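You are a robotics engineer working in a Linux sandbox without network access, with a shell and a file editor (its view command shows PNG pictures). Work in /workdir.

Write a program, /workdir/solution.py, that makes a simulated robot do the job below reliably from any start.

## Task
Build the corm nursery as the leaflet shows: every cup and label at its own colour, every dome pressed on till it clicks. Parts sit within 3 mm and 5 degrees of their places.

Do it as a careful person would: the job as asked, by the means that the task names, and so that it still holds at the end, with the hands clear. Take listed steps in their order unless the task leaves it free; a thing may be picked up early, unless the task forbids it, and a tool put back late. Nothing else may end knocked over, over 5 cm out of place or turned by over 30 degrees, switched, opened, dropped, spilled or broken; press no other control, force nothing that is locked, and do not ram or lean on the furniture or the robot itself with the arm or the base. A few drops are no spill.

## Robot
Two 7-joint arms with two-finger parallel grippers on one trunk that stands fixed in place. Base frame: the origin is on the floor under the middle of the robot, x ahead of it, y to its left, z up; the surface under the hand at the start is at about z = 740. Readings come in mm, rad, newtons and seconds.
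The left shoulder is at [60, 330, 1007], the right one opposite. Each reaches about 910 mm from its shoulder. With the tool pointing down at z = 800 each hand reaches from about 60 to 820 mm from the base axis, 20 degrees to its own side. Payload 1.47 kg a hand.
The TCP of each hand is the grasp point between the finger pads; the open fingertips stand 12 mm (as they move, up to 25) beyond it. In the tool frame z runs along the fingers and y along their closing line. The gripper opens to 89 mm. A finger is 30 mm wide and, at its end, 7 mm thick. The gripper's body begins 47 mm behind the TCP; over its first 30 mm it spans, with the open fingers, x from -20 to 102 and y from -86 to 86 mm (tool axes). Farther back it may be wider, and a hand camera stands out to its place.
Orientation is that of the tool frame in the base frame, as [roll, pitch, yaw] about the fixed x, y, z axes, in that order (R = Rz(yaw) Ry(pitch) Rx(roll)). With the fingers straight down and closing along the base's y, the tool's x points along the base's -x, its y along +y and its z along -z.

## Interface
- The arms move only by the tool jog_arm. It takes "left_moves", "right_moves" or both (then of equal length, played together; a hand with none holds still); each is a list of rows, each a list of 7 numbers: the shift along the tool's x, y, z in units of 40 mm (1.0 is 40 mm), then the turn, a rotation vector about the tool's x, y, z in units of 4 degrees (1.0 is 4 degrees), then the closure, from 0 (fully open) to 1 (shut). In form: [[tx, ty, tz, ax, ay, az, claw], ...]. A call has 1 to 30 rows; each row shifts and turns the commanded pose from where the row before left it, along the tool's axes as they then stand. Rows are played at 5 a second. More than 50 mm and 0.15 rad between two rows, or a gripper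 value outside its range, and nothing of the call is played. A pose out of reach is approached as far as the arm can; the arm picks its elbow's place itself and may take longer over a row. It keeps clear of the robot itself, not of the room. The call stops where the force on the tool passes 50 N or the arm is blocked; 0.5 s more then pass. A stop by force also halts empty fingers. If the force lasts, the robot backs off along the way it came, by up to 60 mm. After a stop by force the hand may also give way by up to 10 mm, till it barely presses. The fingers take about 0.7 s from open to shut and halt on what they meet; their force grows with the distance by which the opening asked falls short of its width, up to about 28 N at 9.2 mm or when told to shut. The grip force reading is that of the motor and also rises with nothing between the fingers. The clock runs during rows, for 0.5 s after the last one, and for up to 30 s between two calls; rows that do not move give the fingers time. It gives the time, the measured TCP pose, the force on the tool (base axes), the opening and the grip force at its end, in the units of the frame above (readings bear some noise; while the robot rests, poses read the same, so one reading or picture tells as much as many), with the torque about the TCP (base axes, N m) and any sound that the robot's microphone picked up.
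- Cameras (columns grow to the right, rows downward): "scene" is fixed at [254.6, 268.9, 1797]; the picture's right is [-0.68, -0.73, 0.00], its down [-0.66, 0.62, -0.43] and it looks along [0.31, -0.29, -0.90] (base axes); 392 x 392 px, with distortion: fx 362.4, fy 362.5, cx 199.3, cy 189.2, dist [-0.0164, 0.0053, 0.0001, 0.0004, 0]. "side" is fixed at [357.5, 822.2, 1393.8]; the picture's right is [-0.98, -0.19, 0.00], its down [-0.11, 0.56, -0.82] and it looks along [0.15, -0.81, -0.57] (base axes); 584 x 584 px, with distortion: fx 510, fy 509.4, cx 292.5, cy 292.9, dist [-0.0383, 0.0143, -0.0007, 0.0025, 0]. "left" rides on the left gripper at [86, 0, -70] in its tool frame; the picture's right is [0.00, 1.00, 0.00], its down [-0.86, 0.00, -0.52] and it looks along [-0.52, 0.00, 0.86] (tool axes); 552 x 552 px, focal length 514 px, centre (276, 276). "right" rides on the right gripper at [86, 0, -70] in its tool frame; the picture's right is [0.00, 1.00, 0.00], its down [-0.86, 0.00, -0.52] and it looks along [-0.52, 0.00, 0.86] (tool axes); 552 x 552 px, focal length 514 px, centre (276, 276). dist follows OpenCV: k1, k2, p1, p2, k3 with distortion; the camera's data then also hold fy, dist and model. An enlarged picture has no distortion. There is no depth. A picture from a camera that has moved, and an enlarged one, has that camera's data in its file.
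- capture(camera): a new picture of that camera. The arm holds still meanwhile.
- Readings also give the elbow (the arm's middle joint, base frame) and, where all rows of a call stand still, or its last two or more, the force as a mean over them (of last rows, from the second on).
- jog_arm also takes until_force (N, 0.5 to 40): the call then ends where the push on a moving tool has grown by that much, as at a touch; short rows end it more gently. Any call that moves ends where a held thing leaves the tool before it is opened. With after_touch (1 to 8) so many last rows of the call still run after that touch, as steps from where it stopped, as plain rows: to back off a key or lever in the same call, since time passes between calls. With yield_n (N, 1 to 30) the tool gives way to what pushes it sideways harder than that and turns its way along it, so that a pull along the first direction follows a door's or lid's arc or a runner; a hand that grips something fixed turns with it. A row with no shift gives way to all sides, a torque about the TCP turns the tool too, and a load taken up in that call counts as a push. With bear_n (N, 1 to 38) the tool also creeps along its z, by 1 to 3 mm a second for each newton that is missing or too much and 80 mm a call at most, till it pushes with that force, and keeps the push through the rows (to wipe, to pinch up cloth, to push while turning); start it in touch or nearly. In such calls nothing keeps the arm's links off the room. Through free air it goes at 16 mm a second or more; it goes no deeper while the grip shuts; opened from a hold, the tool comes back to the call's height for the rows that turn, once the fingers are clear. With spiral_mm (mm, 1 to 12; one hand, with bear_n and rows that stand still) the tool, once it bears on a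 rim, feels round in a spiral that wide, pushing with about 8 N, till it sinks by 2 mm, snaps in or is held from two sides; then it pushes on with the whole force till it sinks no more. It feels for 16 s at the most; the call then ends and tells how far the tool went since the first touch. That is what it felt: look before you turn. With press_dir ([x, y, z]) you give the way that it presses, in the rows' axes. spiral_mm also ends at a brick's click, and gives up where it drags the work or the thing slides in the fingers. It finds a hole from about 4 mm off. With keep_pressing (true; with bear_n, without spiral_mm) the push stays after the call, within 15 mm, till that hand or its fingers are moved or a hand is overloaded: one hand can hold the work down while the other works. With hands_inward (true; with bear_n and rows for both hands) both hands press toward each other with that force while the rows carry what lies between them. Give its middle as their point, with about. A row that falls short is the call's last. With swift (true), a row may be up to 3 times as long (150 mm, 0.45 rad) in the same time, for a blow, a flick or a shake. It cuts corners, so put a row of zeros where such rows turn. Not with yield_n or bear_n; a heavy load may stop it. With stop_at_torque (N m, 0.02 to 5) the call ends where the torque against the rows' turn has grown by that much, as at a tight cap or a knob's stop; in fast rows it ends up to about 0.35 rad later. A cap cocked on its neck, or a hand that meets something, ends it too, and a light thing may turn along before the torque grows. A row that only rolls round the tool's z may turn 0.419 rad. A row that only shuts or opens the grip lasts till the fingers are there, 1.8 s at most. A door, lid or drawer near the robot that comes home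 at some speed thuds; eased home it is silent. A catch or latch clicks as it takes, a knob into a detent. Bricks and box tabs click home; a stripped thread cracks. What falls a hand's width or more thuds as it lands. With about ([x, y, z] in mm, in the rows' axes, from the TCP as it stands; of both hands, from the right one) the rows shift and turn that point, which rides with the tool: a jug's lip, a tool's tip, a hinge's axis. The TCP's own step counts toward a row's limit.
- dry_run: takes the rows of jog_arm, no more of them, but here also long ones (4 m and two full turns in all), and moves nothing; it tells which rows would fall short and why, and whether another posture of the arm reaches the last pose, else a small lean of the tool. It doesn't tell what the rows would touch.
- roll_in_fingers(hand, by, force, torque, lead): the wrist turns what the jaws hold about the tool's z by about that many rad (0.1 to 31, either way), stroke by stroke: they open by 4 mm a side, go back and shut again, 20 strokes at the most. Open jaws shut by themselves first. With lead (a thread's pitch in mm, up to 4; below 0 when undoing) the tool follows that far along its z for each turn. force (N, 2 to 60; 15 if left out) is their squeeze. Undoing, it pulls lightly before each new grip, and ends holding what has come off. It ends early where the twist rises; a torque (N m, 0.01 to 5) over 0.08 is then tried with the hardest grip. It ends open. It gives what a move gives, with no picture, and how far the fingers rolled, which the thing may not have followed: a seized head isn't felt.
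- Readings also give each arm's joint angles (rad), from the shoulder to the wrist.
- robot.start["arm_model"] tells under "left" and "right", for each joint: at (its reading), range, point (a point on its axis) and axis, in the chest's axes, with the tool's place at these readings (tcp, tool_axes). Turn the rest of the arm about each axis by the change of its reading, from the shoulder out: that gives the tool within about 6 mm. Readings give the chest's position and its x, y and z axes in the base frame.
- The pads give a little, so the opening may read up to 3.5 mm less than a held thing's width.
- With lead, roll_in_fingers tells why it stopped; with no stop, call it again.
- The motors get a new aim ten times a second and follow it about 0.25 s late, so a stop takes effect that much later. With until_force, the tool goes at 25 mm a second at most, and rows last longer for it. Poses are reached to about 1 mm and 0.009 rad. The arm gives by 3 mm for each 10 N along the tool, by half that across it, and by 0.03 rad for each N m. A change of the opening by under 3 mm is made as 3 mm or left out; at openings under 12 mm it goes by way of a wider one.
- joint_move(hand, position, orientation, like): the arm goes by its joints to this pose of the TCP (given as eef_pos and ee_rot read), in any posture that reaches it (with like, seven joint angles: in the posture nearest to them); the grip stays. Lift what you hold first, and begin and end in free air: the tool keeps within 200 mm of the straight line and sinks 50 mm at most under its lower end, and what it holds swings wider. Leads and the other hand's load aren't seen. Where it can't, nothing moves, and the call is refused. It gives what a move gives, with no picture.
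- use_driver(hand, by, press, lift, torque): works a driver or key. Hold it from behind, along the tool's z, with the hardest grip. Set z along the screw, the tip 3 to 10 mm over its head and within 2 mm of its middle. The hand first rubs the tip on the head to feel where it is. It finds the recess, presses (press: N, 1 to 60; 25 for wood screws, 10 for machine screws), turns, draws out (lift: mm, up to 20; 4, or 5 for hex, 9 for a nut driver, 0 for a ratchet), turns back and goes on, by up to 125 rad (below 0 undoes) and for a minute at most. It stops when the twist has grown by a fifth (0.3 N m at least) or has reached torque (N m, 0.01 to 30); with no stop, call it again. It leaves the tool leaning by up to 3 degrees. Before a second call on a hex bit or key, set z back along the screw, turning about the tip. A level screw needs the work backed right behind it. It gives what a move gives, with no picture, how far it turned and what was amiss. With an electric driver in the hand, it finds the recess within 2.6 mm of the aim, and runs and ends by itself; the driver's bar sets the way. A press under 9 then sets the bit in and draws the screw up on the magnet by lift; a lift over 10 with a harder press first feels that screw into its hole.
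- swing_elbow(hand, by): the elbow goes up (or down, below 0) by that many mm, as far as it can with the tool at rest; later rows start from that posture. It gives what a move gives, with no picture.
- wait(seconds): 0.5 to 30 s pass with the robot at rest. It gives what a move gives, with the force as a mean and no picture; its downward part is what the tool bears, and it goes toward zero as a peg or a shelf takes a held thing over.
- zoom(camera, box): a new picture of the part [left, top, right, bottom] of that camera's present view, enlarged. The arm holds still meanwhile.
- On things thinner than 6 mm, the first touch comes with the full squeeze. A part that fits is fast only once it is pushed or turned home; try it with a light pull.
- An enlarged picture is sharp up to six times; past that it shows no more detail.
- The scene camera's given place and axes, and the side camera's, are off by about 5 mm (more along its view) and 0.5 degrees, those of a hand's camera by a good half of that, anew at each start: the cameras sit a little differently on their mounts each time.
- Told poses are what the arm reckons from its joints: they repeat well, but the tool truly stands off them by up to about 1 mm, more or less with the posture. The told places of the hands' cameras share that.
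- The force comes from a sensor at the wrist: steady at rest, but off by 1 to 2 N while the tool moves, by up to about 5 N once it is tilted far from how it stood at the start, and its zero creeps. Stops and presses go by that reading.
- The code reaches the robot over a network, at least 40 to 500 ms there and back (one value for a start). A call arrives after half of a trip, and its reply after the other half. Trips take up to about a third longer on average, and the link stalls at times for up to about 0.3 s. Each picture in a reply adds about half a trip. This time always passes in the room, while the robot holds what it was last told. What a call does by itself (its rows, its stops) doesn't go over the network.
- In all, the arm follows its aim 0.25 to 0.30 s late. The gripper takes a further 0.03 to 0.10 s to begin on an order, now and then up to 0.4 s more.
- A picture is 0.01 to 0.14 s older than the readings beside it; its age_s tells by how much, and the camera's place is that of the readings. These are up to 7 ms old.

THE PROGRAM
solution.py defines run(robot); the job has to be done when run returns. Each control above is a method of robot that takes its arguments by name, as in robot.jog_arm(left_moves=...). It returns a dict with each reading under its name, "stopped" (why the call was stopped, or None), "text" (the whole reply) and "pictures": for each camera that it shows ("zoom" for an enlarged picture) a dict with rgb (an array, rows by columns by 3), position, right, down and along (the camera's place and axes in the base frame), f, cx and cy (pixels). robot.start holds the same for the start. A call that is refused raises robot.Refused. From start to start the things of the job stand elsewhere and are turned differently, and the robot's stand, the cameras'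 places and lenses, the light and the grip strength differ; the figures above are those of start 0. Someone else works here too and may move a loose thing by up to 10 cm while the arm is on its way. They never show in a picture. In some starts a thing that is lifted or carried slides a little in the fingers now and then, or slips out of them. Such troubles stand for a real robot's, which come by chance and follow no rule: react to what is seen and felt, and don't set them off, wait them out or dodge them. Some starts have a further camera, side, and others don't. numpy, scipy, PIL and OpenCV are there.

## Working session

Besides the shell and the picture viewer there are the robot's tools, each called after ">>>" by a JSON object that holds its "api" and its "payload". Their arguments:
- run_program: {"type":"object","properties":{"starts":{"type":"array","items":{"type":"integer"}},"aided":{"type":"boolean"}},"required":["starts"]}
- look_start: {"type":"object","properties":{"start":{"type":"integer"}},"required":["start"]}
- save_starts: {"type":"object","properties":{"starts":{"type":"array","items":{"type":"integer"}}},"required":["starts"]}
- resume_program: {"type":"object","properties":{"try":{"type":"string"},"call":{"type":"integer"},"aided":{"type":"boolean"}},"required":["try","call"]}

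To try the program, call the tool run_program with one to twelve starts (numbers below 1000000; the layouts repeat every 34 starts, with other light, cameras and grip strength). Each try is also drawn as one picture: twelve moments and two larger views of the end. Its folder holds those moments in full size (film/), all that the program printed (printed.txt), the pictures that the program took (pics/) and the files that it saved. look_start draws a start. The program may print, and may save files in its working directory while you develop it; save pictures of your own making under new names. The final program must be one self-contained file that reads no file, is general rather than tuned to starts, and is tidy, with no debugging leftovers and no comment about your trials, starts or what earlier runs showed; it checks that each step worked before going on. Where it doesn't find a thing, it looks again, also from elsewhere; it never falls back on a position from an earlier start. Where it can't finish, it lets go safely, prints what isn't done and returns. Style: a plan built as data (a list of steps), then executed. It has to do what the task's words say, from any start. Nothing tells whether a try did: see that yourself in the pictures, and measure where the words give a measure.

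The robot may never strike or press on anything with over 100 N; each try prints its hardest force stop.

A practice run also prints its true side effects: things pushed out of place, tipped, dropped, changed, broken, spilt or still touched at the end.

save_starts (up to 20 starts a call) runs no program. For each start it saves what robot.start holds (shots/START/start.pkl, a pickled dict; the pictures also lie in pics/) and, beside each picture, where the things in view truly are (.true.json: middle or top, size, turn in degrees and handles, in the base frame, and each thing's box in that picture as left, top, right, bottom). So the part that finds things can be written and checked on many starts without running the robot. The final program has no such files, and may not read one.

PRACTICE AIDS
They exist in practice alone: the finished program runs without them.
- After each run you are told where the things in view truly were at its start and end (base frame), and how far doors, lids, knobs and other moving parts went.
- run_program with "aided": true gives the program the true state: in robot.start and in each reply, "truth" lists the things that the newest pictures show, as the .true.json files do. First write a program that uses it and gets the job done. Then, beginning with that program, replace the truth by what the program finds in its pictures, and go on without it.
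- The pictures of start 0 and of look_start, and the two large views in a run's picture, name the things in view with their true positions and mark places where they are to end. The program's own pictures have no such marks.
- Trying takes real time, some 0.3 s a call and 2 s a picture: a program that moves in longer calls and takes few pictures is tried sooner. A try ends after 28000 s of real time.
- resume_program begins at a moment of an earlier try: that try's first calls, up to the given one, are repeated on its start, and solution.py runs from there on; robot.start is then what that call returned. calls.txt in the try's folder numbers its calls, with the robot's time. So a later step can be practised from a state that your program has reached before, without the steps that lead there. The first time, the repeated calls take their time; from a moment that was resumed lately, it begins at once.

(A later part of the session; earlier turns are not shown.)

```bash
cd /workdir && cat src/c_shapes.py src/f_room.py
```

```text
# ---------------------------------------------------------------- the parts' shapes
# A shape is a list of solids and marks. Its origin is the middle of the part's foot.


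def circle(centre, radius, gap):
    count = max(12, int(2 * np.pi * radius / gap))
    a = np.arange(count) * 2 * np.pi / count
    return (centre + radius * np.c_[np.cos(a), np.sin(a), 0 * a]), np.c_[-np.sin(a), np.cos(a), 0 * a]


def line(start, end, gap):
    count = max(3, int(np.linalg.norm(end - start) / gap))
    share = (np.arange(count)[:, None] + 1.0) / (count + 1)
    return start + share * (end - start), np.tile(unit(end - start), (count, 1))


def box_points(low, high, gap):
    steps = [np.linspace(a, b, int(np.ceil((b - a) / gap)) + 1) for a, b in zip(low, high)]
    points = np.stack(np.meshgrid(*steps), -1).reshape(-1, 3)
    return points[((points == low) | (points == high)).any(1)]


class Lathe:
    """A solid of revolution from (radius, height) corners; rims names those that show as circles."""

    def __init__(self, corners, rims, at=(0, 0, 0), opaque=True):
        self.corners, self.rims, self.at, self.opaque = np.array(corners, float), rims, vec(*at), opaque

    def skin(self):
        return np.vstack([circle(self.at + UP * height, radius, 6.0)[0] for radius, height in self.corners])

    def edges(self, eye, gap):
        found = [circle(self.at + UP * self.corners[i, 1], self.corners[i, 0], gap) for i in self.rims]
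        eye = eye - self.at
        slopes = np.diff(self.corners, axis=0)
        for i in set(range(1, len(slopes))) - set(self.rims):
            points, tangents = circle(UP * self.corners[i, 1], self.corners[i, 0], gap)
            outward, height = (np.cross(tangents, UP) * (eye - points)).sum(1), eye[2] - self.corners[i, 1]
            below, above = (dz * outward - dr * height > 0 for dr, dz in slopes[i - 1:i + 1])
            found.append((self.at + points[below != above], tangents[below != above]))
        for (r0, z0), (r1, z1) in zip(self.corners, self.corners[1:]):
            if z1 - z0 < 2.0:
                continue
            cosine = (r0 + (r1 - r0) / (z1 - z0) * (eye[2] - z0)) / max(np.hypot(*eye[:2]), 1e-6)
            for sign in (-1, 1) if abs(cosine) < 0.9 else ():
                a = np.arctan2(eye[1], eye[0]) + sign * np.arccos(cosine)
                out = vec(np.cos(a), np.sin(a), 0)
                found.append(line(self.at + r0 * out + z0 * UP, self.at + r1 * out + z1 * UP, gap))
        return found

    def hides(self, points, eye):
        hidden = np.zeros(len(points), bool)
        if not self.opaque:
            return hidden
        start, way = points - self.at, unit(eye - points)
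        radii, heights = self.corners.T
        middle = UP * heights.mean() - start
        nearest = (middle * way).sum(1)
        size = np.hypot(radii.max(), np.abs(heights - heights.mean()).max())
        near = np.flatnonzero(np.linalg.norm(middle - nearest[:, None] * way, axis=1) < size)
        steps = np.maximum(nearest[near, None] - size, 0.6) + np.linspace(0, 2 * size, 50)
        probe = start[near, None] + steps[..., None] * way[near, None]
        radius = np.interp(probe[..., 2], heights + 1e-6 * np.arange(len(heights)), radii, left=0, right=0)
        hidden[near] = (np.hypot(probe[..., 0], probe[..., 1]) < radius - 0.15).any(1)
        return hidden


class Block:
    """A box between two corners."""

    def __init__(self, low, high, shows=True):
        self.low, self.high, self.shows = np.minimum(vec(*low), high), np.maximum(vec(*low), high), shows

    def skin(self):
        return box_points(self.low, self.high, 14.0)

    def edges(self, eye, gap):
        found = []
        for axis in range(3) if self.shows else ():
            for first, second in ((0, 0), (0, 1), (1, 0), (1, 1)):
                start = np.where(np.roll([0, first, second], axis), self.high, self.low)
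                end = start.copy()
                end[axis] = self.high[axis]
                found.append(line(start, end, gap))
        return found

    def hides(self, points, eye):
        way = eye - points + 1e-9
        a, b = (self.low + 0.05 - points) / way, (self.high - 0.05 - points) / way
        enter, leave = np.minimum(a, b).max(1), np.maximum(a, b).min(1)
        return (enter < leave) & (leave > 0) & (enter < 1)


class Marks:
    """Circles (x, y, z, radius) and rectangles (x, y, z, half length, half width, corner) on level faces."""

    def __init__(self, circles=(), rectangles=()):
        self.circles, self.rectangles = circles, rectangles

    def skin(self):
        return np.zeros((0, 3))

    def edges(self, eye, gap):
        found = [circle(vec(x, y, z), radius, gap) for x, y, z, radius in self.circles]
        for x, y, z, a, b, corner in self.rectangles:
            for s in (-1, 1):
                found.append(line(vec(x - a + corner, y + s * b, z), vec(x + a - corner, y + s * b, z), gap))
                found.append(line(vec(x + s * a, y - b + corner, z), vec(x + s * a, y + b - corner, z), gap))
        return found

    def hides(self, points, eye):
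        return np.zeros(len(points), bool)


PEGS = [(x, y) for x in (-121.0, 121.0) for y in (-54.0, 54.0)]
RINGS = {"white": [(x, -36.0) for x in (-50.0, 20.0, 90.0)], "purple": [(x, 36.0) for x in (-50.0, 20.0, 90.0)]}
SOCKETS = {"white": (-103.0, -27.5), "purple": (-103.0, 27.5)}
STAND_SLOTS = [(0.0, y, 8.0) for y in (-30.0, 30.0)]
HANDLE = -15.0
BASE_FLOOR, LEG_SHOULDER, DECK_PLATE, CUP_FLANGE, CUP_STEP = 6.0, 31.0, 4.0, 28.0, 41.0

SHAPES = {
    "base": [Marks(rectangles=[(0, 0, 15.5, 142.2, 75.2, 13), (0, 0, 15.5, 139, 72, 11), (0, 0, 1, 141.6, 74.6, 13)]),
             Block((-141.5, -74.5, 0), (141.5, 74.5, 5.9), shows=False),
             *[Lathe([(4, 6), (4, 18.3), (2.3, 20)], (0, 1, 2), (x, y, 0)) for x, y in PEGS]],
    "leg": [Lathe([(8, 0), (8, 31), (3.8, 31), (3.8, 37.5), (1.9, 40)], (0, 1, 2, 3, 4))],
    "deck": [Marks([(x, y, 4, r) for row in RINGS.values() for x, y in row for r in (22.2, 28.5)]
                   + [(x, y, 4, 4.4) for x, y in PEGS],
                   [(0, 0, 4, 132, 66, 0)] + [(x, y, 24, a, b, 0) for x, y in SOCKETS.values()
                                              for a, b in ((9.5, 5), (7.8, 3.3))]),
             Block((-132, -66, 0), (132, 66, 4), shows=False),
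             Block((HANDLE - 10, -5, 4), (HANDLE + 10, 5, 28), shows=False),
             *[Block((x - 9.5, y - 5, 4), (x + 9.5, y + 5, 24), shows=False) for x, y in SOCKETS.values()]],
    "cup": [Lathe([(17, 0), (20.3, 27), (25, 27), (25, 41), (22, 41), (22, 47.5), (20.7, 49), (19.5, 49)],
                  (0, 2, 3, 5, 7))],
    "dome": [Lathe([(7.9, 43), (7.9, 53.5), (7, 55)], (0, 2)),
             Lathe([(25, 0), (25, 27), (24.2, 32.7), (21.8, 37.6), (18.2, 40.9), (14, 42)], (0,), opaque=False)],
    "label": [Block((-6, -1.5, 0), (6, 1.5, 50)), Block((-22, -1.5, 50), (22, 1.5, 78))],
    "stand": [Marks(rectangles=[(0, 0, 7.5, 18, 50, 3)]),
              *[Block((-9.5, y - 5, 8), (9.5, y + 5, 28), shows=False) for _, y, _ in STAND_SLOTS]],
}
SHAPES["peg"] = [Lathe([(4, 0), (4, 12.3), (2.3, 14)], (0, 1, 2))]
SHAPES["frame"] = SHAPES["base"][:2] + [Lathe(SHAPES["leg"][0].corners, (0, 1, 2, 3, 4), (x, y, BASE_FLOOR))
                                        for x, y in PEGS]

# Room that each part takes: (x, y, half length, half width, rounding, height).
ROOM = {
    "base": [(0, 0, 142, 75, 0, 6), *[(0, y, 140, 0, 2, 16) for y in (-73, 73)],
             *[(x, 0, 0, 73, 2, 16) for x in (-140, 140)], *[(x, y, 0, 0, 4, 20) for x, y in PEGS]],
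    "leg": [(0, 0, 0, 0, 8, 40)],
    "deck": [(0, 0, 132, 66, 0, 4), (HANDLE, 0, 10, 5, 0, 28), *[(x, y, 9.5, 5, 0, 24) for x, y in SOCKETS.values()]],
    "cup": [(0, 0, 0, 0, 25, 49), (0, 0, 0, 0, 18, 72)],
    "dome": [(0, 0, 0, 0, 25, 42), (0, 0, 0, 0, 8, 56)],
    "label": [(0, 0, 22, 2, 0, 78)],
    "stand": [(0, 0, 18, 50, 0, 8), *[(0, y, 9.5, 5, 0, 30) for y in (-30, 30)]],
}


@dataclass(eq=False)
class Thing(Pose):
    kind: str = None
    colour: str = None
    match: float = 0.0
    stray: bool = False

    @property
    def shape(self):
        return SHAPES[self.kind]

    @property
    def sort(self):
        return self.kind, self.colour

    @property
    def skin(self):
        """Points all over the thing."""
        return self.point(np.vstack([solid.skin() for solid in self.shape]))

    @property
    def lowest(self):
        return self.skin[:, 2].min()


@dataclass(eq=False)
class Fingers(Thing):
    opening: float = FULL_OPENING

    @property
    def shape(self):
        inner, tip = self.opening / 2 - 1.0, tip_depth(self.opening)
        return [Block((-17, s * inner, tip - 55), (17, s * (inner + 20), tip + 3), shows=False) for s in (-1, 1)]



# ---------------------------------------------------------------- room for the hand


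@dataclass(frozen=True)
class Hold:
    """How a part is held."""
    width: float         # between the pads
    low: float           # of the fingertips' lowest corner, over the part's foot
    sides: tuple         # of the part on which the camera may be
    release: float       # by which the fingers open to let it go
    centre: float = 0.0  # of the grip, along the part's x
    gap: float = 18.0    # by which the fingers are open as they come down
    aside: float = 0.0   # by which the pads are off the part's middle

    def pose(self, side, tilt):
        """The tool's pose in the part's frame."""
        axes, slant = tool_axes(side, tilt), np.sin(np.radians(tilt))
        tips = vec(self.centre, 0, self.low) + turn(UP, side) @ vec(9 * slant + self.aside, 0, 15 * abs(slant))
        return Pose(tips - tip_depth(self.width) * axes[:, 2], axes)


ALL_ROUND = tuple(range(0, 360, 10))
FITTING_HOLDS = {
    "leg": Hold(16, 13, ALL_ROUND, 14),
    "deck": Hold(20, 8, (90, 270), 16, HANDLE),
    "cup": Hold(50, 29.5, ALL_ROUND, 8),
    "dome": Hold(16, 44, ALL_ROUND, 18),
    "label": Hold(3, 58, (0, 180), 14),
}
RIGHTING_HOLDS = {
    "leg": [Hold(16, low, ALL_ROUND, 14) for low in (3, 11)],
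    "cup": [Hold(50, low, ALL_ROUND, 14) for low in (20, 28)],
    "dome": [Hold(50, 3, ALL_ROUND, 14)],
    "label": [Hold(44, low, (90, 270), 10) for low in (42, 50, 58)],
}
GRIP_STRETCH = {"leg": (6, 25), "cup": (31, 37), "dome": (6, 21), "label": (56, 72)}
FITTING_TILTS, RIGHTING_TILTS = (0, 8, 14, 20, 26, 32, 40), tuple(range(-60, 151, 10))
TIPPING_LEAN = {"leg": 10, "deck": 10, "cup": 20, "dome": 25}


def shifting_holds(part):
    """Holds, each with its tilts and its extra cost, for a part that is only to be moved or stood up."""
    if part.lean > 45 and part.kind in RIGHTING_HOLDS:
        return [(replace(hold, gap=gap), RIGHTING_TILTS, cost)
                for hold in RIGHTING_HOLDS[part.kind] for gap, cost in ((18, 0), (8, 3))]
    return [(replace(FITTING_HOLDS[part.kind], gap=gap, aside=aside), (-20, -10, *FITTING_TILTS), cost)
            for gap, aside, cost in ((18, 0, 0), (8, 0, 3), (8, -9, 5), (8, 9, 5))]


def hand_points(*openings):
    """Points on the hand's skin in the tool's frame, with the fingers at each of the openings."""
    boxes = [((-25, -50, -60), (25, 50, -47), 17), ((-40, -50, -150), (40, 50, -75), 25),
             ((75, -15, -98), (108, 15, -65), 15), ((-57, -20, -118), (-40, 20, -80), 20),
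             ((-55, -55, -260), (55, 55, -150), 37)]
    for opening in openings:
        y, tip = opening / 2, tip_depth(opening)
        finger = [((-15, y, tip - 40), (15, y + 7, tip), 8), ((-10, y + 7, tip - 38), (10, y + 14, tip - 9), 10),
                  ((-10, y + 7, tip - 52), (10, y + 19, tip - 38), 14), ((-8, y + 19, tip - 66), (8, y + 30, tip - 53), 16),
                  ((-8, y + 30, tip - 85), (8, y + 42, tip - 66), 19)]
        boxes += finger + [((a[0], -b[1], a[2]), (b[0], -a[1], b[2]), gap) for a, b, gap in finger]
    return np.vstack([box_points(*box) for box in boxes])


class Relief:
    """A map of heights, to tell how far points lie under them."""

    def __init__(self, heights):
        self.maps = {0: heights.astype(np.float32)}

    @classmethod
    def of_things(cls, things):
        heights = np.full(MAP_SHAPE, TABLE)
        for thing in things:
            for cloud in corners(thing):
                cells = np.round(16 * (cloud[:, 1::-1] - MAP_CORNER[::-1]) / MAP_CELL).astype(np.int32)
                inside = cv2.fillConvexPoly(np.zeros(MAP_SHAPE, np.uint8), cv2.convexHull(cells), 1, shift=4) > 0
                heights[inside] = np.maximum(heights[inside], cloud[:, 2].max())
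        return cls(heights)

    @classmethod
    def of_clutter(cls, cells):
        """Unknown things are taken to be the taller the wider they are."""
        inward = MAP_CELL * cv2.distanceTransform(cells, cv2.DIST_L2, 3)
        return cls(TABLE + np.minimum(np.minimum(8 * inward, 60 + 2 * inward), 260))

    def widened(self, margin):
        if margin not in self.maps:
            self.maps[margin] = cv2.dilate(self.maps[0], (np.hypot(*stencil(margin)) <= margin + 0.5).astype(np.uint8))
        return self.maps[margin]

    def overlap(self, points, margin):
        """How far the points must rise to clear all that lies within the margin of them."""
        cells = np.clip(np.round((points[:, :2] - MAP_CORNER) / MAP_CELL).astype(int), 0, np.array(MAP_SHAPE) - 1)
        return float((self.widened(margin)[cells[:, 0], cells[:, 1]] - points[:, 2]).max())


def pose_cost(arm, pose, points, relief, clutter):
    """How awkward it is to bring the hand straight down to this pose; infinite where it can't be done."""
    points = pose.point(points)
    if pose.lean < 100 or relief.overlap(points, 0) > -1.0:
        return np.inf
    strain = max(arm.strain(pose), arm.strain(pose.moved(UP * 90), 6.0))
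    if strain == np.inf:
        return np.inf
    tight = sum(cost * (relief.overlap(points, margin) > -1.0) for margin, cost in ((2, 20), (4, 6), (8, 2), (14, 0.7)))
    crowded = sum(cost * np.clip(clutter.overlap(points, margin) / 20, 0, 3) for margin, cost in ((0, 10), (12, 3), (26, 1)))
    return tight + crowded + strain + (wrap(pose.yaw) / 120) ** 2


def bite(pose, thing, hold):
    """How far within the pads' rim the fingers take a lying part's axis."""
    x, _, z = pose.local(thing.point(np.outer(np.linspace(*GRIP_STRETCH[thing.kind], 9), UP))).T
    return np.minimum(15 - np.abs(x), tip_depth(hold.width) - z).max() + 4.0 * (thing.kind == "label")


def best_grip(arm, thing, hold, tilt, gap, relief, clutter):
    """The cost and the tool's pose, in the thing's frame, of the best way to have the hand on it at this tilt."""
    points, best = hand_points(hold.width, hold.width + gap), (np.inf, None)
    for side in hold.sides:
        pose, cost = thing.carry(hold.pose(side, tilt)), 0.0
        if abs(pose.axes[2, 1]) > 0.6:
            continue
        if thing.lean > 45 and thing.kind in GRIP_STRETCH:
            pose = pose.moved(UP * max(relief.overlap(pose.point(points), 0) + 1.2, 0.0))
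            depth = bite(pose, thing, hold)
            cost = max(8 - depth, 0) if depth > 3 else np.inf
        cost += pose_cost(arm, pose, points, relief, clutter) + 10 * abs(pose.axes[2, 1])
        if cost < best[0]:
            best = cost, thing.relate(pose)
    return best
```

```bash
cd /workdir && sed -n 1,290p src/g_job.py
```

```text
# ---------------------------------------------------------------- the plan

DECK_FOOT = BASE_FLOOR + LEG_SHOULDER
CUP_FOOT = DECK_FOOT + DECK_PLATE - CUP_FLANGE

# For each kind of part: how far over its seat it first meets the nursery, and the pushes (N) tried to bring it home.
SEATING = {"leg": (14, (10, 12, 15)), "deck": (9, (8, 12, 15)), "cup": (27, (5, 8)),
           "dome": (8, (10, 21, 30)), "label": (22, (6, 10, 12))}


@dataclass(frozen=True)
class Step:
    """One entry of the plan; a part's seat is given in the frame of the nursery's base."""
    name: str
    action: str
    kind: str = None
    seat: tuple = None
    colour: str = None


def build_plan():
    rings = [(f"{colour} cup {n}", colour, x, y) for colour, row in RINGS.items() for n, (x, y) in enumerate(row, 1)]
    return [
        Step("measure the cameras and find the parts", "prepare"),
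        *[Step(f"leg {n} on its peg", "fit", "leg", (x, y, BASE_FLOOR)) for n, (x, y) in enumerate(PEGS, 1)],
        Step("deck on the legs", "fit", "deck", (0, 0, DECK_FOOT)),
        *[Step(f"{cup} in its ring", "fit", "cup", (x, y, CUP_FOOT), colour) for cup, colour, x, y in rings],
        *[Step(f"dome on {cup}", "fit", "dome", (x, y, CUP_FOOT + CUP_STEP)) for cup, _, x, y in rings],
        *[Step(f"{colour} label in its socket", "fit", "label", (x, y, DECK_FOOT + DECK_PLATE), colour)
          for colour, (x, y) in SOCKETS.items()],
        Step("look over the finished nursery", "sign_off"),
    ]


# ---------------------------------------------------------------- the table, and getting about over it

SURVEY_SPOTS = ((470, 330, 21), (720, 330, 30), (710, 50, 30), (470, 50, 21))
SURVEY_HEIGHT, FREE_AIR = 1250.0, 1020.0
CLOSE_UPS = ((-75, 12), (0, 36), (75, 12), (0, 0))


class Table:
    """Knows what stands where, and moves the arms between the things."""

    def __init__(self, robot, plan):
        self.plan, self.done = plan, []
        self.arms = [Arm(robot, side) for side in ("left", "right")]
        self.views, self.backdrops, self.tints = [], None, {}
        self.base, self.stand, self.loose, self.last_mishap = None, None, [], Pose(np.zeros(3))
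        self.clutter = Relief(np.full(MAP_SHAPE, TABLE))

    def seat(self, step):
        return self.base.carry(Thing(vec(*step.seat), kind=step.kind, colour=step.colour))

    def fitted(self, but=None):
        return [self.seat(step) for step in self.done if step.kind and step is not but]

    def things(self, but=None):
        return [thing for thing in (self.base, self.stand, *self.loose, *self.fitted()) if thing not in (None, but)]

    def neighbours(self, part):
        return [thing for thing in self.things(but=part) if apart(thing, part) < 130 or thing.kind == "deck"]

    def wanted(self):
        return Counter((step.kind, step.colour) for step in self.plan if step.kind and step not in self.done)

    def use(self, arm):
        """Takes the other arm out of the way."""
        for other in self.arms:
            if other is not arm and np.linalg.norm(other.tool.place - other.rest.place) > 20:
                self.travel(other, other.rest)

    def swing(self, arm, goal):
        """Lifts the hand into free air and brings it over the goal by the joints, which unwinds the arm."""
        level = max(FREE_AIR, arm.aim.place[2] + self.rise_needed(arm, [arm.aim], 40) + 70)
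        over = arm.within_reach(goal.moved(UP * max(FREE_AIR - goal.place[2], 0)))
        for stop in (arm.aim.moved(UP * max(level - arm.aim.place[2], 0)), arm.rest):
            try:
                arm.move(stop)
            except Trouble:
                if self.rise_needed(arm, [arm.tool], 40) > -55:
                    raise
            if arm.take_posture(over) or arm.take_posture(arm.rest):
                return
        arm.stuck = False

    def rise_needed(self, arm, poses, margin):
        """How far the poses must rise for the hand and its load to pass over everything."""
        points = np.vstack([hand_points(arm.opening, FULL_OPENING * (1 - arm.claw)), *([arm.held.skin] if arm.held else [])])
        points = np.vstack([pose.point(points) for pose in poses])
        return max(Relief.of_things(self.things()).overlap(points, margin), self.clutter.overlap(points, 0) - margin)

    def travel(self, arm, goal):
        """Goes up, across and down to the goal; the hand is held upright where it can't cross tilted."""
        if arm.wound_up or not arm.held and max(arm.aim.place[2], goal.place[2]) > FREE_AIR + 50:
            self.swing(arm, goal)
        start = arm.aim
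        stops = [pose.moved(UP * (min(start.place[2], goal.place[2]) - pose.place[2])) for pose in (start, goal)]
        if not all(arm.reaches(pose.moved(UP * 60), 0.0) for pose in arm.path(*stops)):
            stops[1:1] = [arm.within_reach(Pose(pose.place, tool_axes(pose.yaw, 0))) for pose in stops if pose.lean < 150]
        route = [pose for pair in zip(stops, stops[1:]) for pose in arm.path(*pair, step=12.0)]
        level = stops[0].place[2] + max(self.rise_needed(arm, [stops[0], *route], 22) + 18, 0)
        arm.move(*[pose.moved(UP * max(level - pose.place[2], 0)) for pose in (start, *stops[1:-1], goal)], goal)

    def hover(self, arm, pose, least):
        """Travels to where the hand stands clear above the pose, and takes a picture there."""
        self.travel(arm, arm.within_reach(pose.moved(UP * max(least, self.rise_needed(arm, [pose], 22) + 14))))
        view = arm.look()
        sort_colours(view, self.tints[arm])
        return view

    def back_off(self, arm):
        lift = max(self.rise_needed(arm, [arm.tool], 10) + 14, 35)
        arm.move(arm.aim.moved(UP * (arm.tool.place[2] + lift - arm.aim.place[2])))

    def close_ups(self, point, distance, arm=None):
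        """Pictures of the point from several sides."""
        arm = arm or self.arms[int(point[1] < 0)]
        self.use(arm)
        arm.claw, views = 0.0, []
        for side, tilt in CLOSE_UPS:
            poses = (aimed_at(point, distance, arm.bearing(point) + side * 0.97 ** abs(n), tilt + 3 * n)
                     for n in sorted(range(-10, 20), key=abs))
            views += [self.hover(arm, pose, 0) for pose in [pose for pose in poses if arm.strain(pose) < 3][:1]]
        if len(views) < 2:
            raise Trouble("the camera can't be brought over the place")
        return views

    def scan(self):
        """Takes pictures of the whole table from above."""
        self.views = []
        for arm in self.arms:
            self.use(arm)
            arm.claw, views = 0.0, []
            for x, y, tilt in SURVEY_SPOTS:
                self.travel(arm, aimed_at(vec(x, arm.sign * y, SURVEY_HEIGHT), 0, 0, tilt))
                views.append(arm.look())
            self.tints[arm] = wood_tint(views)
            for view in views:
                sort_colours(view, self.tints[arm])
            self.views += views

    def measure_mounts(self):
        wood, _, purple, grey = mosaic(self.views, TABLE + DECK_PLATE)
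        deck, count = find_deck(wood, purple, grey), len(SURVEY_SPOTS)
        for arm, views in ((self.arms[1], self.views[count:]), (self.arms[0], self.views[:count])):
            arm.mount_error = measure_mount(self.close_ups(deck.place, 290, arm), deck)
            for view in views:
                view.set_mount(arm.mount_error)

    def find_nursery(self):
        """Finds the base, by the deck once that is on."""
        if self.wanted()["deck", None]:
            wood, green, _, _ = mosaic(self.views, TABLE + BASE_FLOOR)
            base = confirm(self.views, find_green_plate("base", wood, green), 5, 3)
            turned = self.base and abs(wrap(base.yaw - self.base.yaw)) > 90
            return replace(base, axes=turn(UP, 180 * bool(turned)) @ base.axes)
        wood, _, purple, grey = mosaic(self.views, TABLE + DECK_FOOT + DECK_PLATE)
        on_deck = [self.base.relate(part) for part in self.fitted() if part.kind in ("cup", "label")]
        decks = [confirm(self.views, replace(guess.moved(UP * DECK_FOOT), kind="deck"), 8, 3,
                         others=[guess.carry(part) for part in on_deck])
                 for guess in (self.base, find_deck(wood, purple, grey))]
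        return replace(max(decks, key=lambda deck: deck.match).moved(-UP * DECK_FOOT), kind="base")

    def take_stock(self):
        """Finds the nursery and all that stands upright on the table in the pictures of the last scan."""
        views, wanted, base = self.views, self.wanted(), self.find_nursery()
        wood, green, purple, grey = mosaic(views, TABLE + BASE_FLOOR)
        stand = confirm(views, find_green_plate("stand", wood, green), 4, 4)
        if min(base.match, stand.match) < 0.25:
            raise Trouble("the nursery's base or the labels' stand wasn't found")
        self.base, self.stand, self.loose = base, stand, []
        if wanted["deck", None]:
            self.loose += [deck for deck in [confirm(views, find_deck(wood, purple, grey), 6, 3)] if deck.match > 0.7]
        self.loose += find_round_parts(views, wanted, self.things())
        self.loose += find_labels(views, self.stand, [colour for colour in SOCKETS if wanted["label", colour]])
        self.backdrops = self.backdrops or [find_backdrop(view, self.things()) for view in views]
        self.clutter = Relief.of_clutter(find_clutter(views, self.things()))

    def hints(self, views, backdrops, kind, colour):
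        """Where the patch of a part that isn't accounted for may be, likeliest first."""
        things = self.things()
        if kind == "deck":
            layers = [(height, *mosaic(views, TABLE + height)) for height in (4, 16, 28, 40)]
            decks = [find_deck(wood, purple, grey).moved(UP * height) for height, wood, _, purple, grey in layers]
            return sorted(decks, key=lambda deck: -deck.match)[:1]
        evidence = [patch_evidence(view, things, kind, colour) * (1 - mask)[..., None] for view, mask in zip(views, backdrops)]
        relief = Relief.of_things(things)
        floor, ceiling = np.minimum(relief.widened(0), TABLE + DECK_FOOT + DECK_PLATE), relief.widened(30) + 60
        hints = [Thing(place, kind=kind, colour=colour, match=mark)
                 for mark, place in find_patches(views, evidence, kind, floor, ceiling)]
        return sorted(hints, key=lambda hint: -hint.match * (1 + (apart(hint, self.last_mishap) < 160)))

    def search(self, kind, colour):
        """Looks closely, from several sides, wherever a missing part may lie."""
        for hint in self.hints(self.views, self.backdrops, kind, colour)[:4]:
            views = self.close_ups(hint.place, 320 if kind == "deck" else 230)
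            nearer = [near for near in self.hints(views, [1 - view.free for view in views], kind, colour)
                      if apart(near, hint) < 40]
            part = find_pose(views, (nearer or [hint])[0], self.neighbours(hint))
            if part.match > 0.48 and not any(old.kind == kind and np.linalg.norm(old.place - part.place) < 12
                                             for old in self.things()):
                self.loose.append(part)
                self.clutter = Relief.of_clutter(find_clutter(self.views, self.things()))
                return
        raise Trouble(f"a {kind} wasn't found")

    def holds(self, views, step):
        """Whether the pictures show the step's part in its seat."""
        seat = self.seat(step)
        others = [thing for thing in (self.base, *self.fitted(but=step)) if apart(thing, seat) < 160]
        fit = settle(views, sweep(views, seat, (2, 2, 0, 0, 0, 0), others), (2, 2, 2, 3, 3, 0), others)
        return fit.match > 0.4 and np.linalg.norm(fit.place - seat.place) < 3.0 and fit.lean < 4.0

    def measure_nursery(self, views, others=()):
        """Finds the nursery again, close to where it was."""
        fitted = self.fitted()
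        deck = next((part for part in fitted if part.kind == "deck"), None)
        guess = deck or replace(self.base, kind="frame" if len(fitted) == len(PEGS) else "base")
        hiding = [*others, *[part for part in fitted if part is not deck and guess.kind != "frame"]]
        fit = locate(views, guess, 6, 2 if deck or len(views) > 1 else 0, hiding)
        if fit.match < 0.45:
            raise Trouble("the nursery isn't where it was")
        self.base = fit.carry(guess.relate(self.base))

    def inspect(self):
        """Takes the steps whose parts have left their seats off the list of those done."""
        has_deck = not self.wanted()["deck", None]
        steps = [step for step in self.done if step.kind and (step.kind == "leg") != has_deck]
        if not steps:
            return []
        views = self.close_ups(self.base.place + UP * DECK_FOOT, 330)
        self.measure_nursery(views)
        doubtful = [step for step in steps if not self.holds(views, step)]
        undone = [step for step in doubtful if not self.holds(self.close_ups(self.seat(step).place + UP * 30, 220), step)]
        self.done = [step for step in self.done if step not in undone]
        return undone

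    def find_all(self):
        """Accounts for every part, in the pictures of the last scan or in closer ones."""
        self.take_stock()
        self.inspect()
        for kind, colour in (self.wanted() - Counter(part.sort for part in self.loose)).elements():
            self.search(kind, colour)


# ---------------------------------------------------------------- handling the parts

TRIES, DETOURS, DETOUR_COST, DRAG_LENGTH = 8, 2, 45.0, 48.0


@dataclass
class Way:
    """Which arm takes which part, and the tool's pose in the frame of the part and of its seat."""
    cost: float
    arm: Arm
    part: Thing
    hold: Hold
    pick: Pose
    put: Pose = None


class Builder(Table):
    """Does the steps of the plan."""

    def ways(self, part, hold, tilts):
        relief = Relief.of_things(self.things(but=part))
        for arm in self.arms:
            for tilt in tilts:
                cost, pick = best_grip(arm, part, hold, tilt, hold.gap, relief, self.clutter)
                if pick:
                    yield tilt, Way(cost - arm.sign * part.place[1] / 1000 + 3 * arm.mishaps, arm, part, hold, pick)

    def candidates(self, step):
        """The loose parts that suit the step; one that has strayed comes before the others."""
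        parts = [part for part in self.loose if part.sort == (step.kind, step.colour)]
        return [part for part in parts if part.stray][:1] or parts

    def best_slot(self, arm, label, hold, tilt):
        """The cost, the grip and the place in the stand's frame of the best free slot for the label."""
        relief, labels = Relief.of_things(self.things(but=label)), [part for part in self.loose if part.kind == "label"]
        slots = [Thing(vec(*slot), kind="label", colour=label.colour) for slot in STAND_SLOTS]
        return min(((*best_grip(arm, self.stand.carry(slot), hold, tilt, hold.release, relief, self.clutter), slot)
                    for slot in slots if all(apart(self.stand.carry(slot), other) > 10 for other in labels)),
                   key=lambda option: option[0], default=(np.inf, None, None))

    def righting_cost(self, way, tilt):
        """How hard it will be to stand up a part that is held at this tilt."""
```

```bash
cd /workdir && sed -n 290,600p src/g_job.py
```

```text
        """How hard it will be to stand up a part that is held at this tilt."""
        if way.part.kind == "label":
            return min(self.best_slot(way.arm, way.part, way.hold, tilt)[0], 30)
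        return min((tilt / 60) ** 2 + max(tilt - 70, -35 - tilt, 0) / 2, 30)

    def choose_way(self, step):
        """The best way of a part to its seat or, failing that, to a better place on the table."""
        parts, seat, hold = self.candidates(step), self.seat(step), FITTING_HOLDS[step.kind]
        relief = Relief.of_things(self.things(but=parts[0] if len(parts) == 1 else None))
        puts = {(arm, tilt): best_grip(arm, seat, hold, tilt, hold.release, relief, self.clutter)
                for arm in self.arms for tilt in FITTING_TILTS}
        ways = [replace(way, cost=way.cost + puts[way.arm, tilt][0] + tilt / 12, put=puts[way.arm, tilt][1])
                for part in parts if part.lean < 45 for tilt, way in self.ways(part, hold, FITTING_TILTS)]
        if min((way.cost for way in ways), default=np.inf) > DETOUR_COST:
            ways += [replace(way, cost=way.cost + DETOUR_COST + extra + self.righting_cost(way, tilt))
                     for part in parts for other, tilts, extra in shifting_holds(part)
                     for tilt, way in self.ways(part, other, tilts)]
        return min((way for way in ways if way.cost < np.inf), key=lambda way: way.cost, default=None)

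    def look_closely(self, view, part):
        others = self.neighbours(part)
        if part.kind == "label" and not part.stray:
            stand = locate([view], self.stand, 6, 4, [part, *[other for other in others if other.kind == "label"]])
            fit = settle([view], stand.carry(self.stand.relate(part)), (1.5, 1.5, 0, 0, 0, 2), others)
        else:
            fit = locate([view], part, 8, 3 * (part.kind == "deck" or part.lean > 45), others)
        if fit.match < (0.7 if part.kind == "deck" else 0.4) or not (part.stray or likeness(view, fit) > 0.3):
            raise Trouble(f"the {part.kind} isn't where it was")
        return fit

    def pick(self, way):
        arm, hold, kind = way.arm, way.hold, way.part.kind
        self.use(arm)
        arm.claw = 0.0
        part = self.look_closely(self.hover(arm, way.part.carry(way.pick), 45), way.part)
        pose = part.carry(way.pick)
        arm.claw = 1 - (hold.width + hold.gap) / FULL_OPENING
        height = arm.aim.place[2] - pose.place[2]
        arm.move(pose.moved(UP * height))
        grazing = Relief.of_things(self.things(but=way.part)).overlap(pose.point(hand_points(hold.width)), 0) > -2.0
        touched = arm.lower(height - 8 * grazing, 5.0, 5.0) or grazing and arm.lower(14, 1.5, 3.0)
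        if touched and arm.tool.place[2] - pose.place[2] > 3.0:
            raise Trouble(f"the hand met something on its way to the {kind}")
        arm.set_opening(0)
        if not arm.grips(hold.width):
            raise Trouble(f"the fingers didn't close on the {kind}")
        self.loose.remove(way.part)
        held = arm.tool.relate(part)
        arm.held = held.moved((0, -held.point((hold.centre, 0, hold.low))[1], 0))
        arm.hold, arm.origin = hold, part

    def measure_load(self, view, arm):
        """Finds how the part sits in the fingers; it may have slid."""
        if not arm.grips(arm.hold.width):
            raise Trouble(f"the {arm.held.kind} slipped out of the fingers")
        load, frame, pivot = arm.load, arm.tool.axes, arm.tool.point((0, 0, tip_depth(arm.hold.width) - 7))
        play = (2, 0.5, 2, 0.7, 1.5, 1.0 * (load.kind == "deck"))
        guesses = load, sweep([view], load, (9, 0, 9, 0, 12, 0), frame=frame, pivot=pivot)
        kept, slid = (settle([view], guess, play, frame=frame, pivot=pivot) for guess in guesses)
        arm.held = arm.tool.relate(slid if slid.match > kept.match + 0.12 else kept)

    def measure_seat(self, view, step, load):
        """The step's seat as it shows in a picture taken over it."""
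        if step.kind != "deck":
            self.measure_nursery([view], [load])
        seat = self.seat(step)
        if step.kind == "leg":
            peg = locate([view], replace(seat, kind="peg"), 3, 0, [load])
            return seat.moved((peg.place - seat.place) * (peg.match > 0.4))
        if step.kind == "dome":
            cup = Thing(seat.place - UP * CUP_STEP, kind="cup")
            deck = next(part for part in self.fitted() if part.kind == "deck")
            return seat.moved(settle([view], cup, (1, 1, 0, 0, 0, 0), [load, deck]).place - cup.place)
        return seat

    def insert(self, arm, seat):
        """Brings the held part down into the seat; tells whether it got as deep as it should."""
        spin = arm.load.yaw - seat.yaw
        spin = spin if arm.hold.sides is ALL_ROUND else 180 * round(spin / 180)
        goal = replace(seat, axes=turn(UP, spin) @ seat.axes).carry(arm.held.inverse())
        (entry, pushes), height = SEATING[seat.kind], arm.aim.place[2] - goal.place[2]
        arm.move(goal.moved(UP * height))
        if arm.lower(height - entry - 6, 5.0, 5.0):
            return False
        arm.move(goal.moved(UP * (entry + 6) + (goal.place - arm.tool.place) * (0.6, 0.6, 0)))
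        arm.sounds = ""
        if not arm.lower(entry + 13, 2.0, 4.0):
            return False
        for push in pushes:
            if not arm.grips(arm.hold.width):
                return False
            arm.press(push, 10)
            deep = arm.tool.place[2] - goal.place[2] < 2.0 + 1.5 * (seat.kind == "dome")
            if arm.heard_snap if seat.kind == "dome" and deep else deep or seat.kind == "dome":
                break
        return deep

    def let_go(self, arm):
        """Opens the fingers and lifts the hand off the part, which is given back as it then stands."""
        part, arm.held = arm.load, None
        arm.set_opening(arm.hold.width + arm.hold.release)
        return part

    def put(self, arm, pose, measure_seat):
        """Carries the held part to the pose and brings it home in the seat that measure_seat finds there."""
        kind = arm.held.kind
        for _ in range(3):
            view = self.hover(arm, pose.moved(turn(UP, pose.yaw) @ vec(-22 * (kind != "deck"), 0, 0)), SEATING[kind][0] + 12)
            self.measure_load(view, arm)
            if self.insert(arm, measure_seat(view)):
                return self.let_go(arm)
            self.back_off(arm)
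        raise Trouble(f"the {kind} doesn't go home")

    def resting_attitudes(self, arm):
        """Attitudes of the tool, each with its cost, that stand its load up or leave it as it lay."""
        options = [(arm.origin.axes @ arm.held.axes.T, 20)]
        if arm.held.kind in TIPPING_LEAN:
            most = TIPPING_LEAN[arm.held.kind]
            leans = (0, most / 2, most) if abs(arm.held_tilt) > 30 else (0,)
            options = options * bool(arm.origin.lean > 45) + [
                (tool_axes(0, arm.held_tilt - np.sign(arm.held_tilt) * lean), 6 * lean / most) for lean in leans]
        return options

    def free_places(self, arm, near):
        """Poses of the tool that leave its load on a bare part of the table, best first."""
        relief, found = Relief.of_things(self.things()), []
        points = hand_points(arm.hold.width, arm.hold.width + arm.hold.release)
        spots = [vec(x, y, TABLE) for x in range(320, 801, 20) for y in range(-480, 481, 20)]
        spots = sorted([vec(*near.place[:2], TABLE), *spots], key=lambda spot: np.linalg.norm(spot - near.place))
        for (axes, extra), spin in product(self.resting_attitudes(arm), range(0, 360, 20)):
            pose = Pose(np.zeros(3), turn(UP, spin + arm.tool.yaw - heading(axes[:, 0])) @ axes)
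            load, margin = pose.carry(arm.held), 8 if arm.held.kind == "deck" else 26
            pose, cloud = pose.moved(-vec(*load.place[:2], load.lowest)), load.skin - vec(*load.place[:2], load.lowest - 1)
            bare = (spot for spot in spots if max(ground.overlap(cloud + spot, margin) for ground in (relief, self.clutter)) < 0)
            for spot in islice((spot for spot in bare if arm.reaches(pose.moved(spot))), 12):
                cost = pose_cost(arm, pose.moved(spot), points, relief, self.clutter) + np.linalg.norm(spot - near.place) / 80
                if load.lean > 45:
                    steep = Pose(vec(*(spot + pose.place + 20 * load.axes[:, 2])[:2], TABLE + 44),
                                 tool_axes(heading(-load.axes[:, 2]), 65))
                    cost += min(pose_cost(arm, steep, points, relief, self.clutter), 60)
                found.append((cost + extra + abs(wrap(spin)) / 120, pose.moved(spot)))
        return [pose for cost, pose in sorted(found, key=lambda pair: pair[0]) if cost < np.inf]

    def return_label(self, arm):
        """Puts the held label into a free slot of the stand, if the hand gets to one."""
        _, grip, slot = self.best_slot(arm, arm.held, arm.hold, arm.held_tilt)
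        if grip is None:
            return None

        def measure_slot(view):
            labels = [part for part in self.loose if part.kind == "label"]
            self.stand = locate([view], self.stand, 5, 3, [arm.load, *labels])
            return self.stand.carry(slot)
        self.put(arm, self.stand.carry(slot).carry(grip), measure_slot)
        return self.stand.carry(slot)

    def stand_on_table(self, arm, near):
        """Leaves the held part on a bare place, upright if the arm can turn it so."""
        places = self.free_places(arm, near)
        while places:
            meant = places[0].carry(arm.held)
            self.measure_load(self.hover(arm, places[0], 25), arm)
            pose = meant.moved(UP * (arm.load.place[2] - meant.place[2])).carry(arm.held.inverse())
            if arm.reaches(pose):
                arm.move(pose)
            if arm.lower(arm.load.lowest - TABLE + 8, 3.0, 3.0) and arm.load.lowest < TABLE + 8:
                part = self.let_go(arm)
                upright = replace(part, place=vec(*part.place[:2], TABLE), axes=turn(UP, part.yaw), stray=False)
                return upright if part.lean < 45 else part
            self.back_off(arm)
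            places = [other for other in places if apart(other, places[0]) > 70]
        raise Trouble(f"there is no room to set the {arm.held.kind} down")

    def set_down(self, arm, near):
        """Stands the held part on the table, or a label in the stand."""
        part = arm.held.kind == "label" and self.return_label(arm) or self.stand_on_table(arm, near)
        self.loose.append(part)
        self.back_off(arm)
        if part.stray:
            raise Trouble(f"the {part.kind} had to be laid down another way round")

    def drag(self, part):
        """Rolls a lying part into the open under the tips of the shut fingers."""
        relief, skin, options = Relief.of_things(self.things(but=part)), part.skin, []
        top = skin[skin[:, 2] > skin[:, 2].max() - 1.5].mean(0)
        for yaw in heading(part.axes[:, 2]) + np.arange(0, 360, 30):
            way = turn(UP, yaw)[:, 0]
            crowding = sum(max(ground.overlap(skin + length * way, margin), 0) for ground in (relief, self.clutter)
                           for length in (15, 25, 35) for margin in (0, 6, 12))
            for arm, side, tilt in product(self.arms, (yaw, yaw + 180), (0, 15, 30)):
                axes = tool_axes(side, tilt)
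                pose = Pose(top - 12 * way - tip_depth(0) * axes[:, 2] + UP * 15 * np.sin(np.radians(tilt)), axes)
                cost = sum(pose_cost(arm, end, hand_points(0), relief, self.clutter)
                           for end in (pose.moved(UP * 2), pose.moved(UP * 2 + DRAG_LENGTH * way)))
                options.append((cost + crowding + tilt + 60 * abs(way @ part.axes[:, 2]), arm, pose, way))
        cost, arm, pose, way = min(options, key=lambda option: option[0])
        if cost < np.inf:
            self.use(arm)
            arm.claw = 1.0
            self.travel(arm, pose.moved(UP * 20))
            if arm.lower(28, 2.0, 2.5):
                arm.press(4, 20, DRAG_LENGTH * way)
            self.back_off(arm)

    def empty_hands(self):
        """Sets down whatever is still held and lifts the hands clear."""
        for arm in self.arms:
            if arm.held and arm.grips(arm.hold.width):
                self.back_off(arm)
                self.set_down(arm, arm.origin)
            elif arm.claw > 0:
                arm.held = None
                arm.set_opening(max(arm.opening, 0) + 8)
                self.back_off(arm)
            arm.claw = 0.0

    # ---- the actions of the plan

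    def prepare(self, step):
        for arm in self.arms:
            self.swing(arm, arm.rest)
        self.scan()
        self.measure_mounts()
        self.find_all()

    def open_way(self, step):
        """A way of a part straight to its seat; if there is none, the part is first stood up or moved."""
        for _ in range(DETOURS + 1):
            way, part = self.choose_way(step), self.candidates(step)[0]
            if way is None:
                if part.lean > 45:
                    self.drag(part)
                break
            if way.put:
                return way
            self.pick(way)
            self.set_down(way.arm, way.part if way.part.stray else self.seat(step))
        raise Trouble(f"no hand gets both to a {step.kind} and to its seat")

    def fit(self, step):
        way = self.open_way(step)
        arm = way.arm
        if step.kind == "deck":
            self.measure_nursery(self.close_ups(self.base.place + UP * DECK_FOOT, 300, arm))
        self.pick(way)
        part = self.put(arm, self.seat(step).carry(way.put), lambda view: self.measure_seat(view, step, arm.load))
        if step.kind == "deck" and abs(wrap(part.yaw - self.base.yaw)) > 90:
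            self.base = replace(self.base, axes=turn(UP, 180) @ self.base.axes)
        if step.kind == "dome" and not arm.heard_snap:
            self.back_off(arm)
            raise Trouble("the dome didn't click")
        self.done.append(step)
        self.back_off(arm)
        arm.claw = 0.0
        view = self.hover(arm, replace(arm.tool, place=vec(*arm.tool.place[:2], self.seat(step).carry(way.put).place[2])), 45)
        if not self.holds([view], step):
            raise Trouble(f"the {step.kind} doesn't show in its seat")

    def sign_off(self, step):
        undone = self.inspect()
        if undone:
            raise Trouble("not in place: " + ", ".join(step.name for step in undone))
        self.use(None)

    def execute(self, refusal):
        """Works through the plan; after any trouble it takes stock anew and goes on from the first open step."""
        troubles, lost = Counter(), False
        while step := next((step for step in self.plan if step not in self.done), None):
            try:
                if lost:
                    self.empty_hands()
                    if step.action != "prepare":
                        self.scan()
                        self.find_all()
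                    lost = False
                    continue
                getattr(self, step.action)(step)
                if step not in self.done:
                    self.done.append(step)
            except (Trouble, refusal) as trouble:
                print(f"{step.name}: {trouble}")
                self.last_mishap = max(self.arms, key=lambda arm: apart(arm.tool, arm.rest)).tool
                troubles[step], lost = troubles[step] + 1, True
                if troubles[step] >= TRIES:
                    return

    def stand_down(self, refusal):
        """Leaves the hands empty and clear, as far as that can be done."""
        for action in (self.empty_hands, lambda: self.use(None)):
            try:
                action()
            except (Trouble, refusal) as trouble:
                print(f"while clearing the hands: {trouble}")


def run(robot):
    plan = build_plan()
    builder = Builder(robot, plan)
    builder.execute(robot.Refused)
    builder.stand_down(robot.Refused)
    open_steps = [step.name for step in plan if step not in builder.done]
    print("Not done: " + "; ".join(open_steps) if open_steps else "The nursery is built.")
```

```bash
cd /workdir && cat src/d_vision.py
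```

```text
# ---------------------------------------------------------------- pictures and model fitting

FEWEST_POINTS = 14


def sample(image, pixels, border=cv2.BORDER_REPLICATE):
    """Reads an image at a table of (column, row) places."""
    grid = (pixels - 0.5).astype(np.float32)
    return cv2.remap(image, grid[..., 0], grid[..., 1], cv2.INTER_LINEAR, borderMode=border)


def mount_pose(error):
    """The camera in the tool's frame, given its mount's three shifts and three turns."""
    return CAMERA.carry(Pose(error[:3], Rotation.from_rotvec(np.radians(error[3:])).as_matrix()))


class View:
    """A hand camera's picture, with the pose that the hand had."""

    def __init__(self, picture, hand, mount_error):
        self.hand, self.f, self.centre = hand, picture["f"], vec(picture["cx"], picture["cy"])
        self.size = vec(*picture["rgb"].shape[1::-1])
        self.light = np.log(picture["rgb"].astype(np.float32) + 16.0)
        self.grey = self.light.mean(2)
        self.slopes, self.shades, self.lime, self.bright = {}, None, None, None
        self.set_mount(mount_error)
        self.free = 1 - self.cover(hand.point(finger.skin()) for finger in hand.shape)

    def set_mount(self, error):
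        camera = self.hand.carry(mount_pose(error))
        self.eye, self.axes = camera.place, camera.axes

    def project(self, points):
        seen = (points - self.eye) @ self.axes
        return self.centre + self.f * seen[..., :2] / np.maximum(seen[..., 2:], 1.0)

    def cover(self, clouds):
        """A mask of the pixels within the hull of any of the clouds of points."""
        mask = np.zeros(self.grey.shape, np.float32)
        for points in clouds:
            pixels = np.clip(self.project(points), -3000, 3000).astype(np.int32)
            cv2.fillConvexPoly(mask, cv2.convexHull(pixels), 1.0)
        return mask

    def pixels_per_mm(self, point):
        return self.f / max((point - self.eye) @ self.axes[:, 2], 30.0)

    def shows(self, points, others=(), border=3.0):
        """Which of the points are in the picture and hidden by neither the fingers nor the others."""
        pixels = self.project(points)
        seen = ((pixels > border) & (pixels < self.size - border)).all(1)
        for thing in (self.hand, *others):
            local, eye = thing.local(points), thing.local(self.eye)
            for solid in thing.shape:
                seen[seen] = ~solid.hides(local[seen], eye)
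        return seen

    def mean_at(self, image, points, others=()):
        """The image's mean over those of the points that are in view."""
        seen = self.shows(points, others)
        return sample(image, self.project(points[seen])[None])[0].mean(0) if seen.any() else 0 * image[0, 0]

    def edge_strength(self, pixels, normals, blur):
        """How strong an edge runs across the normals, in units of the picture's usual slope."""
        if blur not in self.slopes:
            soft = cv2.GaussianBlur(self.light, (0, 0), blur)
            du, dv = cv2.Scharr(soft, cv2.CV_32F, 1, 0) / 32, cv2.Scharr(soft, cv2.CV_32F, 0, 1) / 32
            tensor = np.dstack([(du * du).sum(2), (du * dv).sum(2), (dv * dv).sum(2)])
            self.slopes[blur] = tensor / max(np.median(tensor[..., 0] + tensor[..., 2]), 2e-5 / blur ** 2)
        uu, uv, vv = np.moveaxis(sample(self.slopes[blur], pixels, cv2.BORDER_CONSTANT), -1, 0)
        u, v = normals[..., 0], normals[..., 1]
        across = u * u * uu + 2 * u * v * uv + v * v * vv
        return np.sqrt(np.maximum(across - 3 * (uu + vv - across), 0))

    def nearest_edges(self, points, normals, reach):
        """For each point, the place and the strength of the best edge within reach along its normal."""
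        offsets = np.arange(-reach - 0.25, reach + 0.3, 0.25)
        pixels = self.project(points)
        strength = self.edge_strength(pixels[:, None] + offsets[:, None] * normals[:, None], normals[:, None], 1.2)
        peaks = strength[:, 1:-1] * (strength[:, 1:-1] >= strength[:, :-2]) * (strength[:, 1:-1] > strength[:, 2:])
        best = np.argmax(peaks / (peaks + 4.0) * np.exp(-(offsets[1:-1] / reach) ** 2), 1)
        return pixels + offsets[1 + best, None] * normals, peaks[np.arange(len(best)), best]

    def outline(self, thing, others=(), gap=4.0, most=2000):
        """Points on the thing's visible edges, in its own frame, and the edges' normals in the picture."""
        eye = thing.local(self.eye)
        edges = [e for solid in thing.shape for e in solid.edges(eye, gap / self.pixels_per_mm(thing.place))]
        local, tangents = (np.vstack(part) for part in zip(*edges))
        seen = np.flatnonzero(self.shows(thing.point(local), (thing, *others)))
        seen = seen[np.linspace(0, len(seen) - 1, min(len(seen), most)).astype(int)]
        local, tangents = local[seen], tangents[seen]
        along = self.project(thing.point(local + 0.1 * tangents)) - self.project(thing.point(local))
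        return local, unit(along + 1e-9)[:, ::-1] * (1, -1)


def shifted(thing, change, frame, pivot):
    """The thing moved by three shifts and three turns (about pivot), given in frame."""
    swing = Rotation.from_rotvec(frame @ np.radians(change[3:])).as_matrix()
    return replace(thing, place=pivot + swing @ (thing.place - pivot) + frame @ change[:3], axes=swing @ thing.axes)


def sweep(views, thing, spans, others=(), frame=np.eye(3), pivot=None, step=1.5):
    """Tries the thing on a grid of poses, as wide as the six spans, and gives the best of them."""
    pivot = thing.place if pivot is None else pivot
    outlines = [(view, *view.outline(thing, others, gap=max(6.0, 1.5 * step), most=260 // len(views))) for view in views]
    count = sum(len(local) for _, local, _ in outlines)
    if count < FEWEST_POINTS:
        return replace(thing, match=0.0)
    lever = np.mean(np.linalg.norm(thing.point(np.vstack([local for _, local, _ in outlines])) - pivot, axis=1))
    travel = np.array(spans, float) * views[0].pixels_per_mm(pivot) * np.repeat([1.0, np.radians(lever)], 3)
    while np.prod(2 * np.ceil(travel / step) + 1) > 9000:
        step *= 1.15
    axes = [np.linspace(-span, span, int(2 * np.ceil(t / step) + 1)) for span, t in zip(spans, travel)]
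    changes = np.stack(np.meshgrid(*axes, indexing="ij"), -1).reshape(-1, 6)
    swings = Rotation.from_rotvec(np.radians(changes[:, 3:]) @ frame.T).as_matrix().transpose(0, 2, 1)
    score = np.zeros(len(changes))
    for view, local, normals in (outline for outline in outlines if len(outline[1])):
        points = pivot + (thing.point(local) - pivot) @ swings + (changes[:, :3] @ frame.T)[:, None]
        strength = view.edge_strength(view.project(points), normals, max(1.0, round(step * 1.2) / 2))
        score += (strength / (strength + 4.0)).sum(1) / count
    return replace(shifted(thing, changes[np.argmax(score)], frame, pivot), match=float(score.max()))


def settle(views, thing, play, others=(), frame=np.eye(3), pivot=None):
    """Draws the thing's edges onto those in the pictures, within the play of its six freedoms.

    The result's match is the share of its visible edges that the pictures bear out.
    """
    pivot = thing.place if pivot is None else pivot
    stiffness = 4.0 / np.maximum(np.array(play, float), 1e-4) ** 2
    change, now = np.zeros(6), thing
    for reach in (6.0, 4.0, 3.0, 2.0, 2.0):
        outlines = [(view, *view.outline(now, others)) for view in views]
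        if sum(len(local) for _, local, _ in outlines) < FEWEST_POINTS:
            return replace(thing, match=0.0)
        edges = [(view, local, normals, *view.nearest_edges(now.point(local), normals, reach))
                 for view, local, normals in outlines if len(local)]
        for _ in range(4):
            normal, pull, borne = np.diag(stiffness), -stiffness * change, []
            for view, local, normals, aims, found in edges:
                points = now.point(local)
                pixels = view.project(points)
                miss = ((aims - pixels) * normals).sum(1)
                slope = np.stack([((view.project(points + 0.01 * a) - pixels) * normals).sum(1) / 0.01 for a in frame.T], 1)
                jacobian = np.c_[slope, np.radians(np.cross((points - pivot) @ frame - change[:3], slope))]
                weight = found ** 2 / (found ** 2 + 9.0) / (1 + (3 * miss / reach) ** 2) ** 2
                normal, pull = normal + jacobian.T @ (jacobian * weight[:, None]), pull + jacobian.T @ (weight * miss)
                borne.extend((found > 2.0) & (np.abs(miss) < 1.5))
            change = change + np.linalg.solve(normal, pull)
            now = shifted(thing, change, frame, pivot)
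    return replace(now, match=float(np.mean(borne)))


def locate(views, thing, reach, swing=0.0, others=()):
    """Finds a thing that has at most been pushed by reach and turned by swing from where it is thought to be."""
    rough = sweep(views, thing, (reach, reach, 0, 0, 0, swing), others)
    return settle(views, rough, (3, 3, 0, 0, 0, min(swing, 3)), others)


def measure_mount(views, deck):
    """The error of a camera's mount, from the deck as it shows in pictures from several sides."""
    seen = []
    for view in views:
        fit = sweep([view], deck, (9, 9, 0, 0, 0, 3))
        for _ in range(2):
            fit = settle([view], fit, (8, 8, 8, 1.5, 1.5, 2))
        if fit.match > 0.5:
            seen.append((view.hand, Pose(view.eye, view.axes).relate(fit)))
    if len(seen) < 3:
        raise Trouble("the deck doesn't show well enough to measure the camera's mount")

    def misses(values):
        truly = Pose(vec(*values[6:8], deck.place[2]), turn(UP, values[8]))
        terms = [values[:3] / (2, 2, 4), values[3:6] / 0.4]
        for hand, fit in seen:
            miss = truly.relate(hand.carry(mount_pose(values[:6])).carry(fit))
            terms += [miss.place / 0.5, np.degrees(Rotation.from_matrix(miss.axes).as_rotvec()) / (0.15, 0.1, 0.08)]
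        return np.concatenate(terms)

    return least_squares(misses, np.r_[np.zeros(6), deck.place[:2], deck.yaw], loss="soft_l1", f_scale=2.0).x[:6]
```

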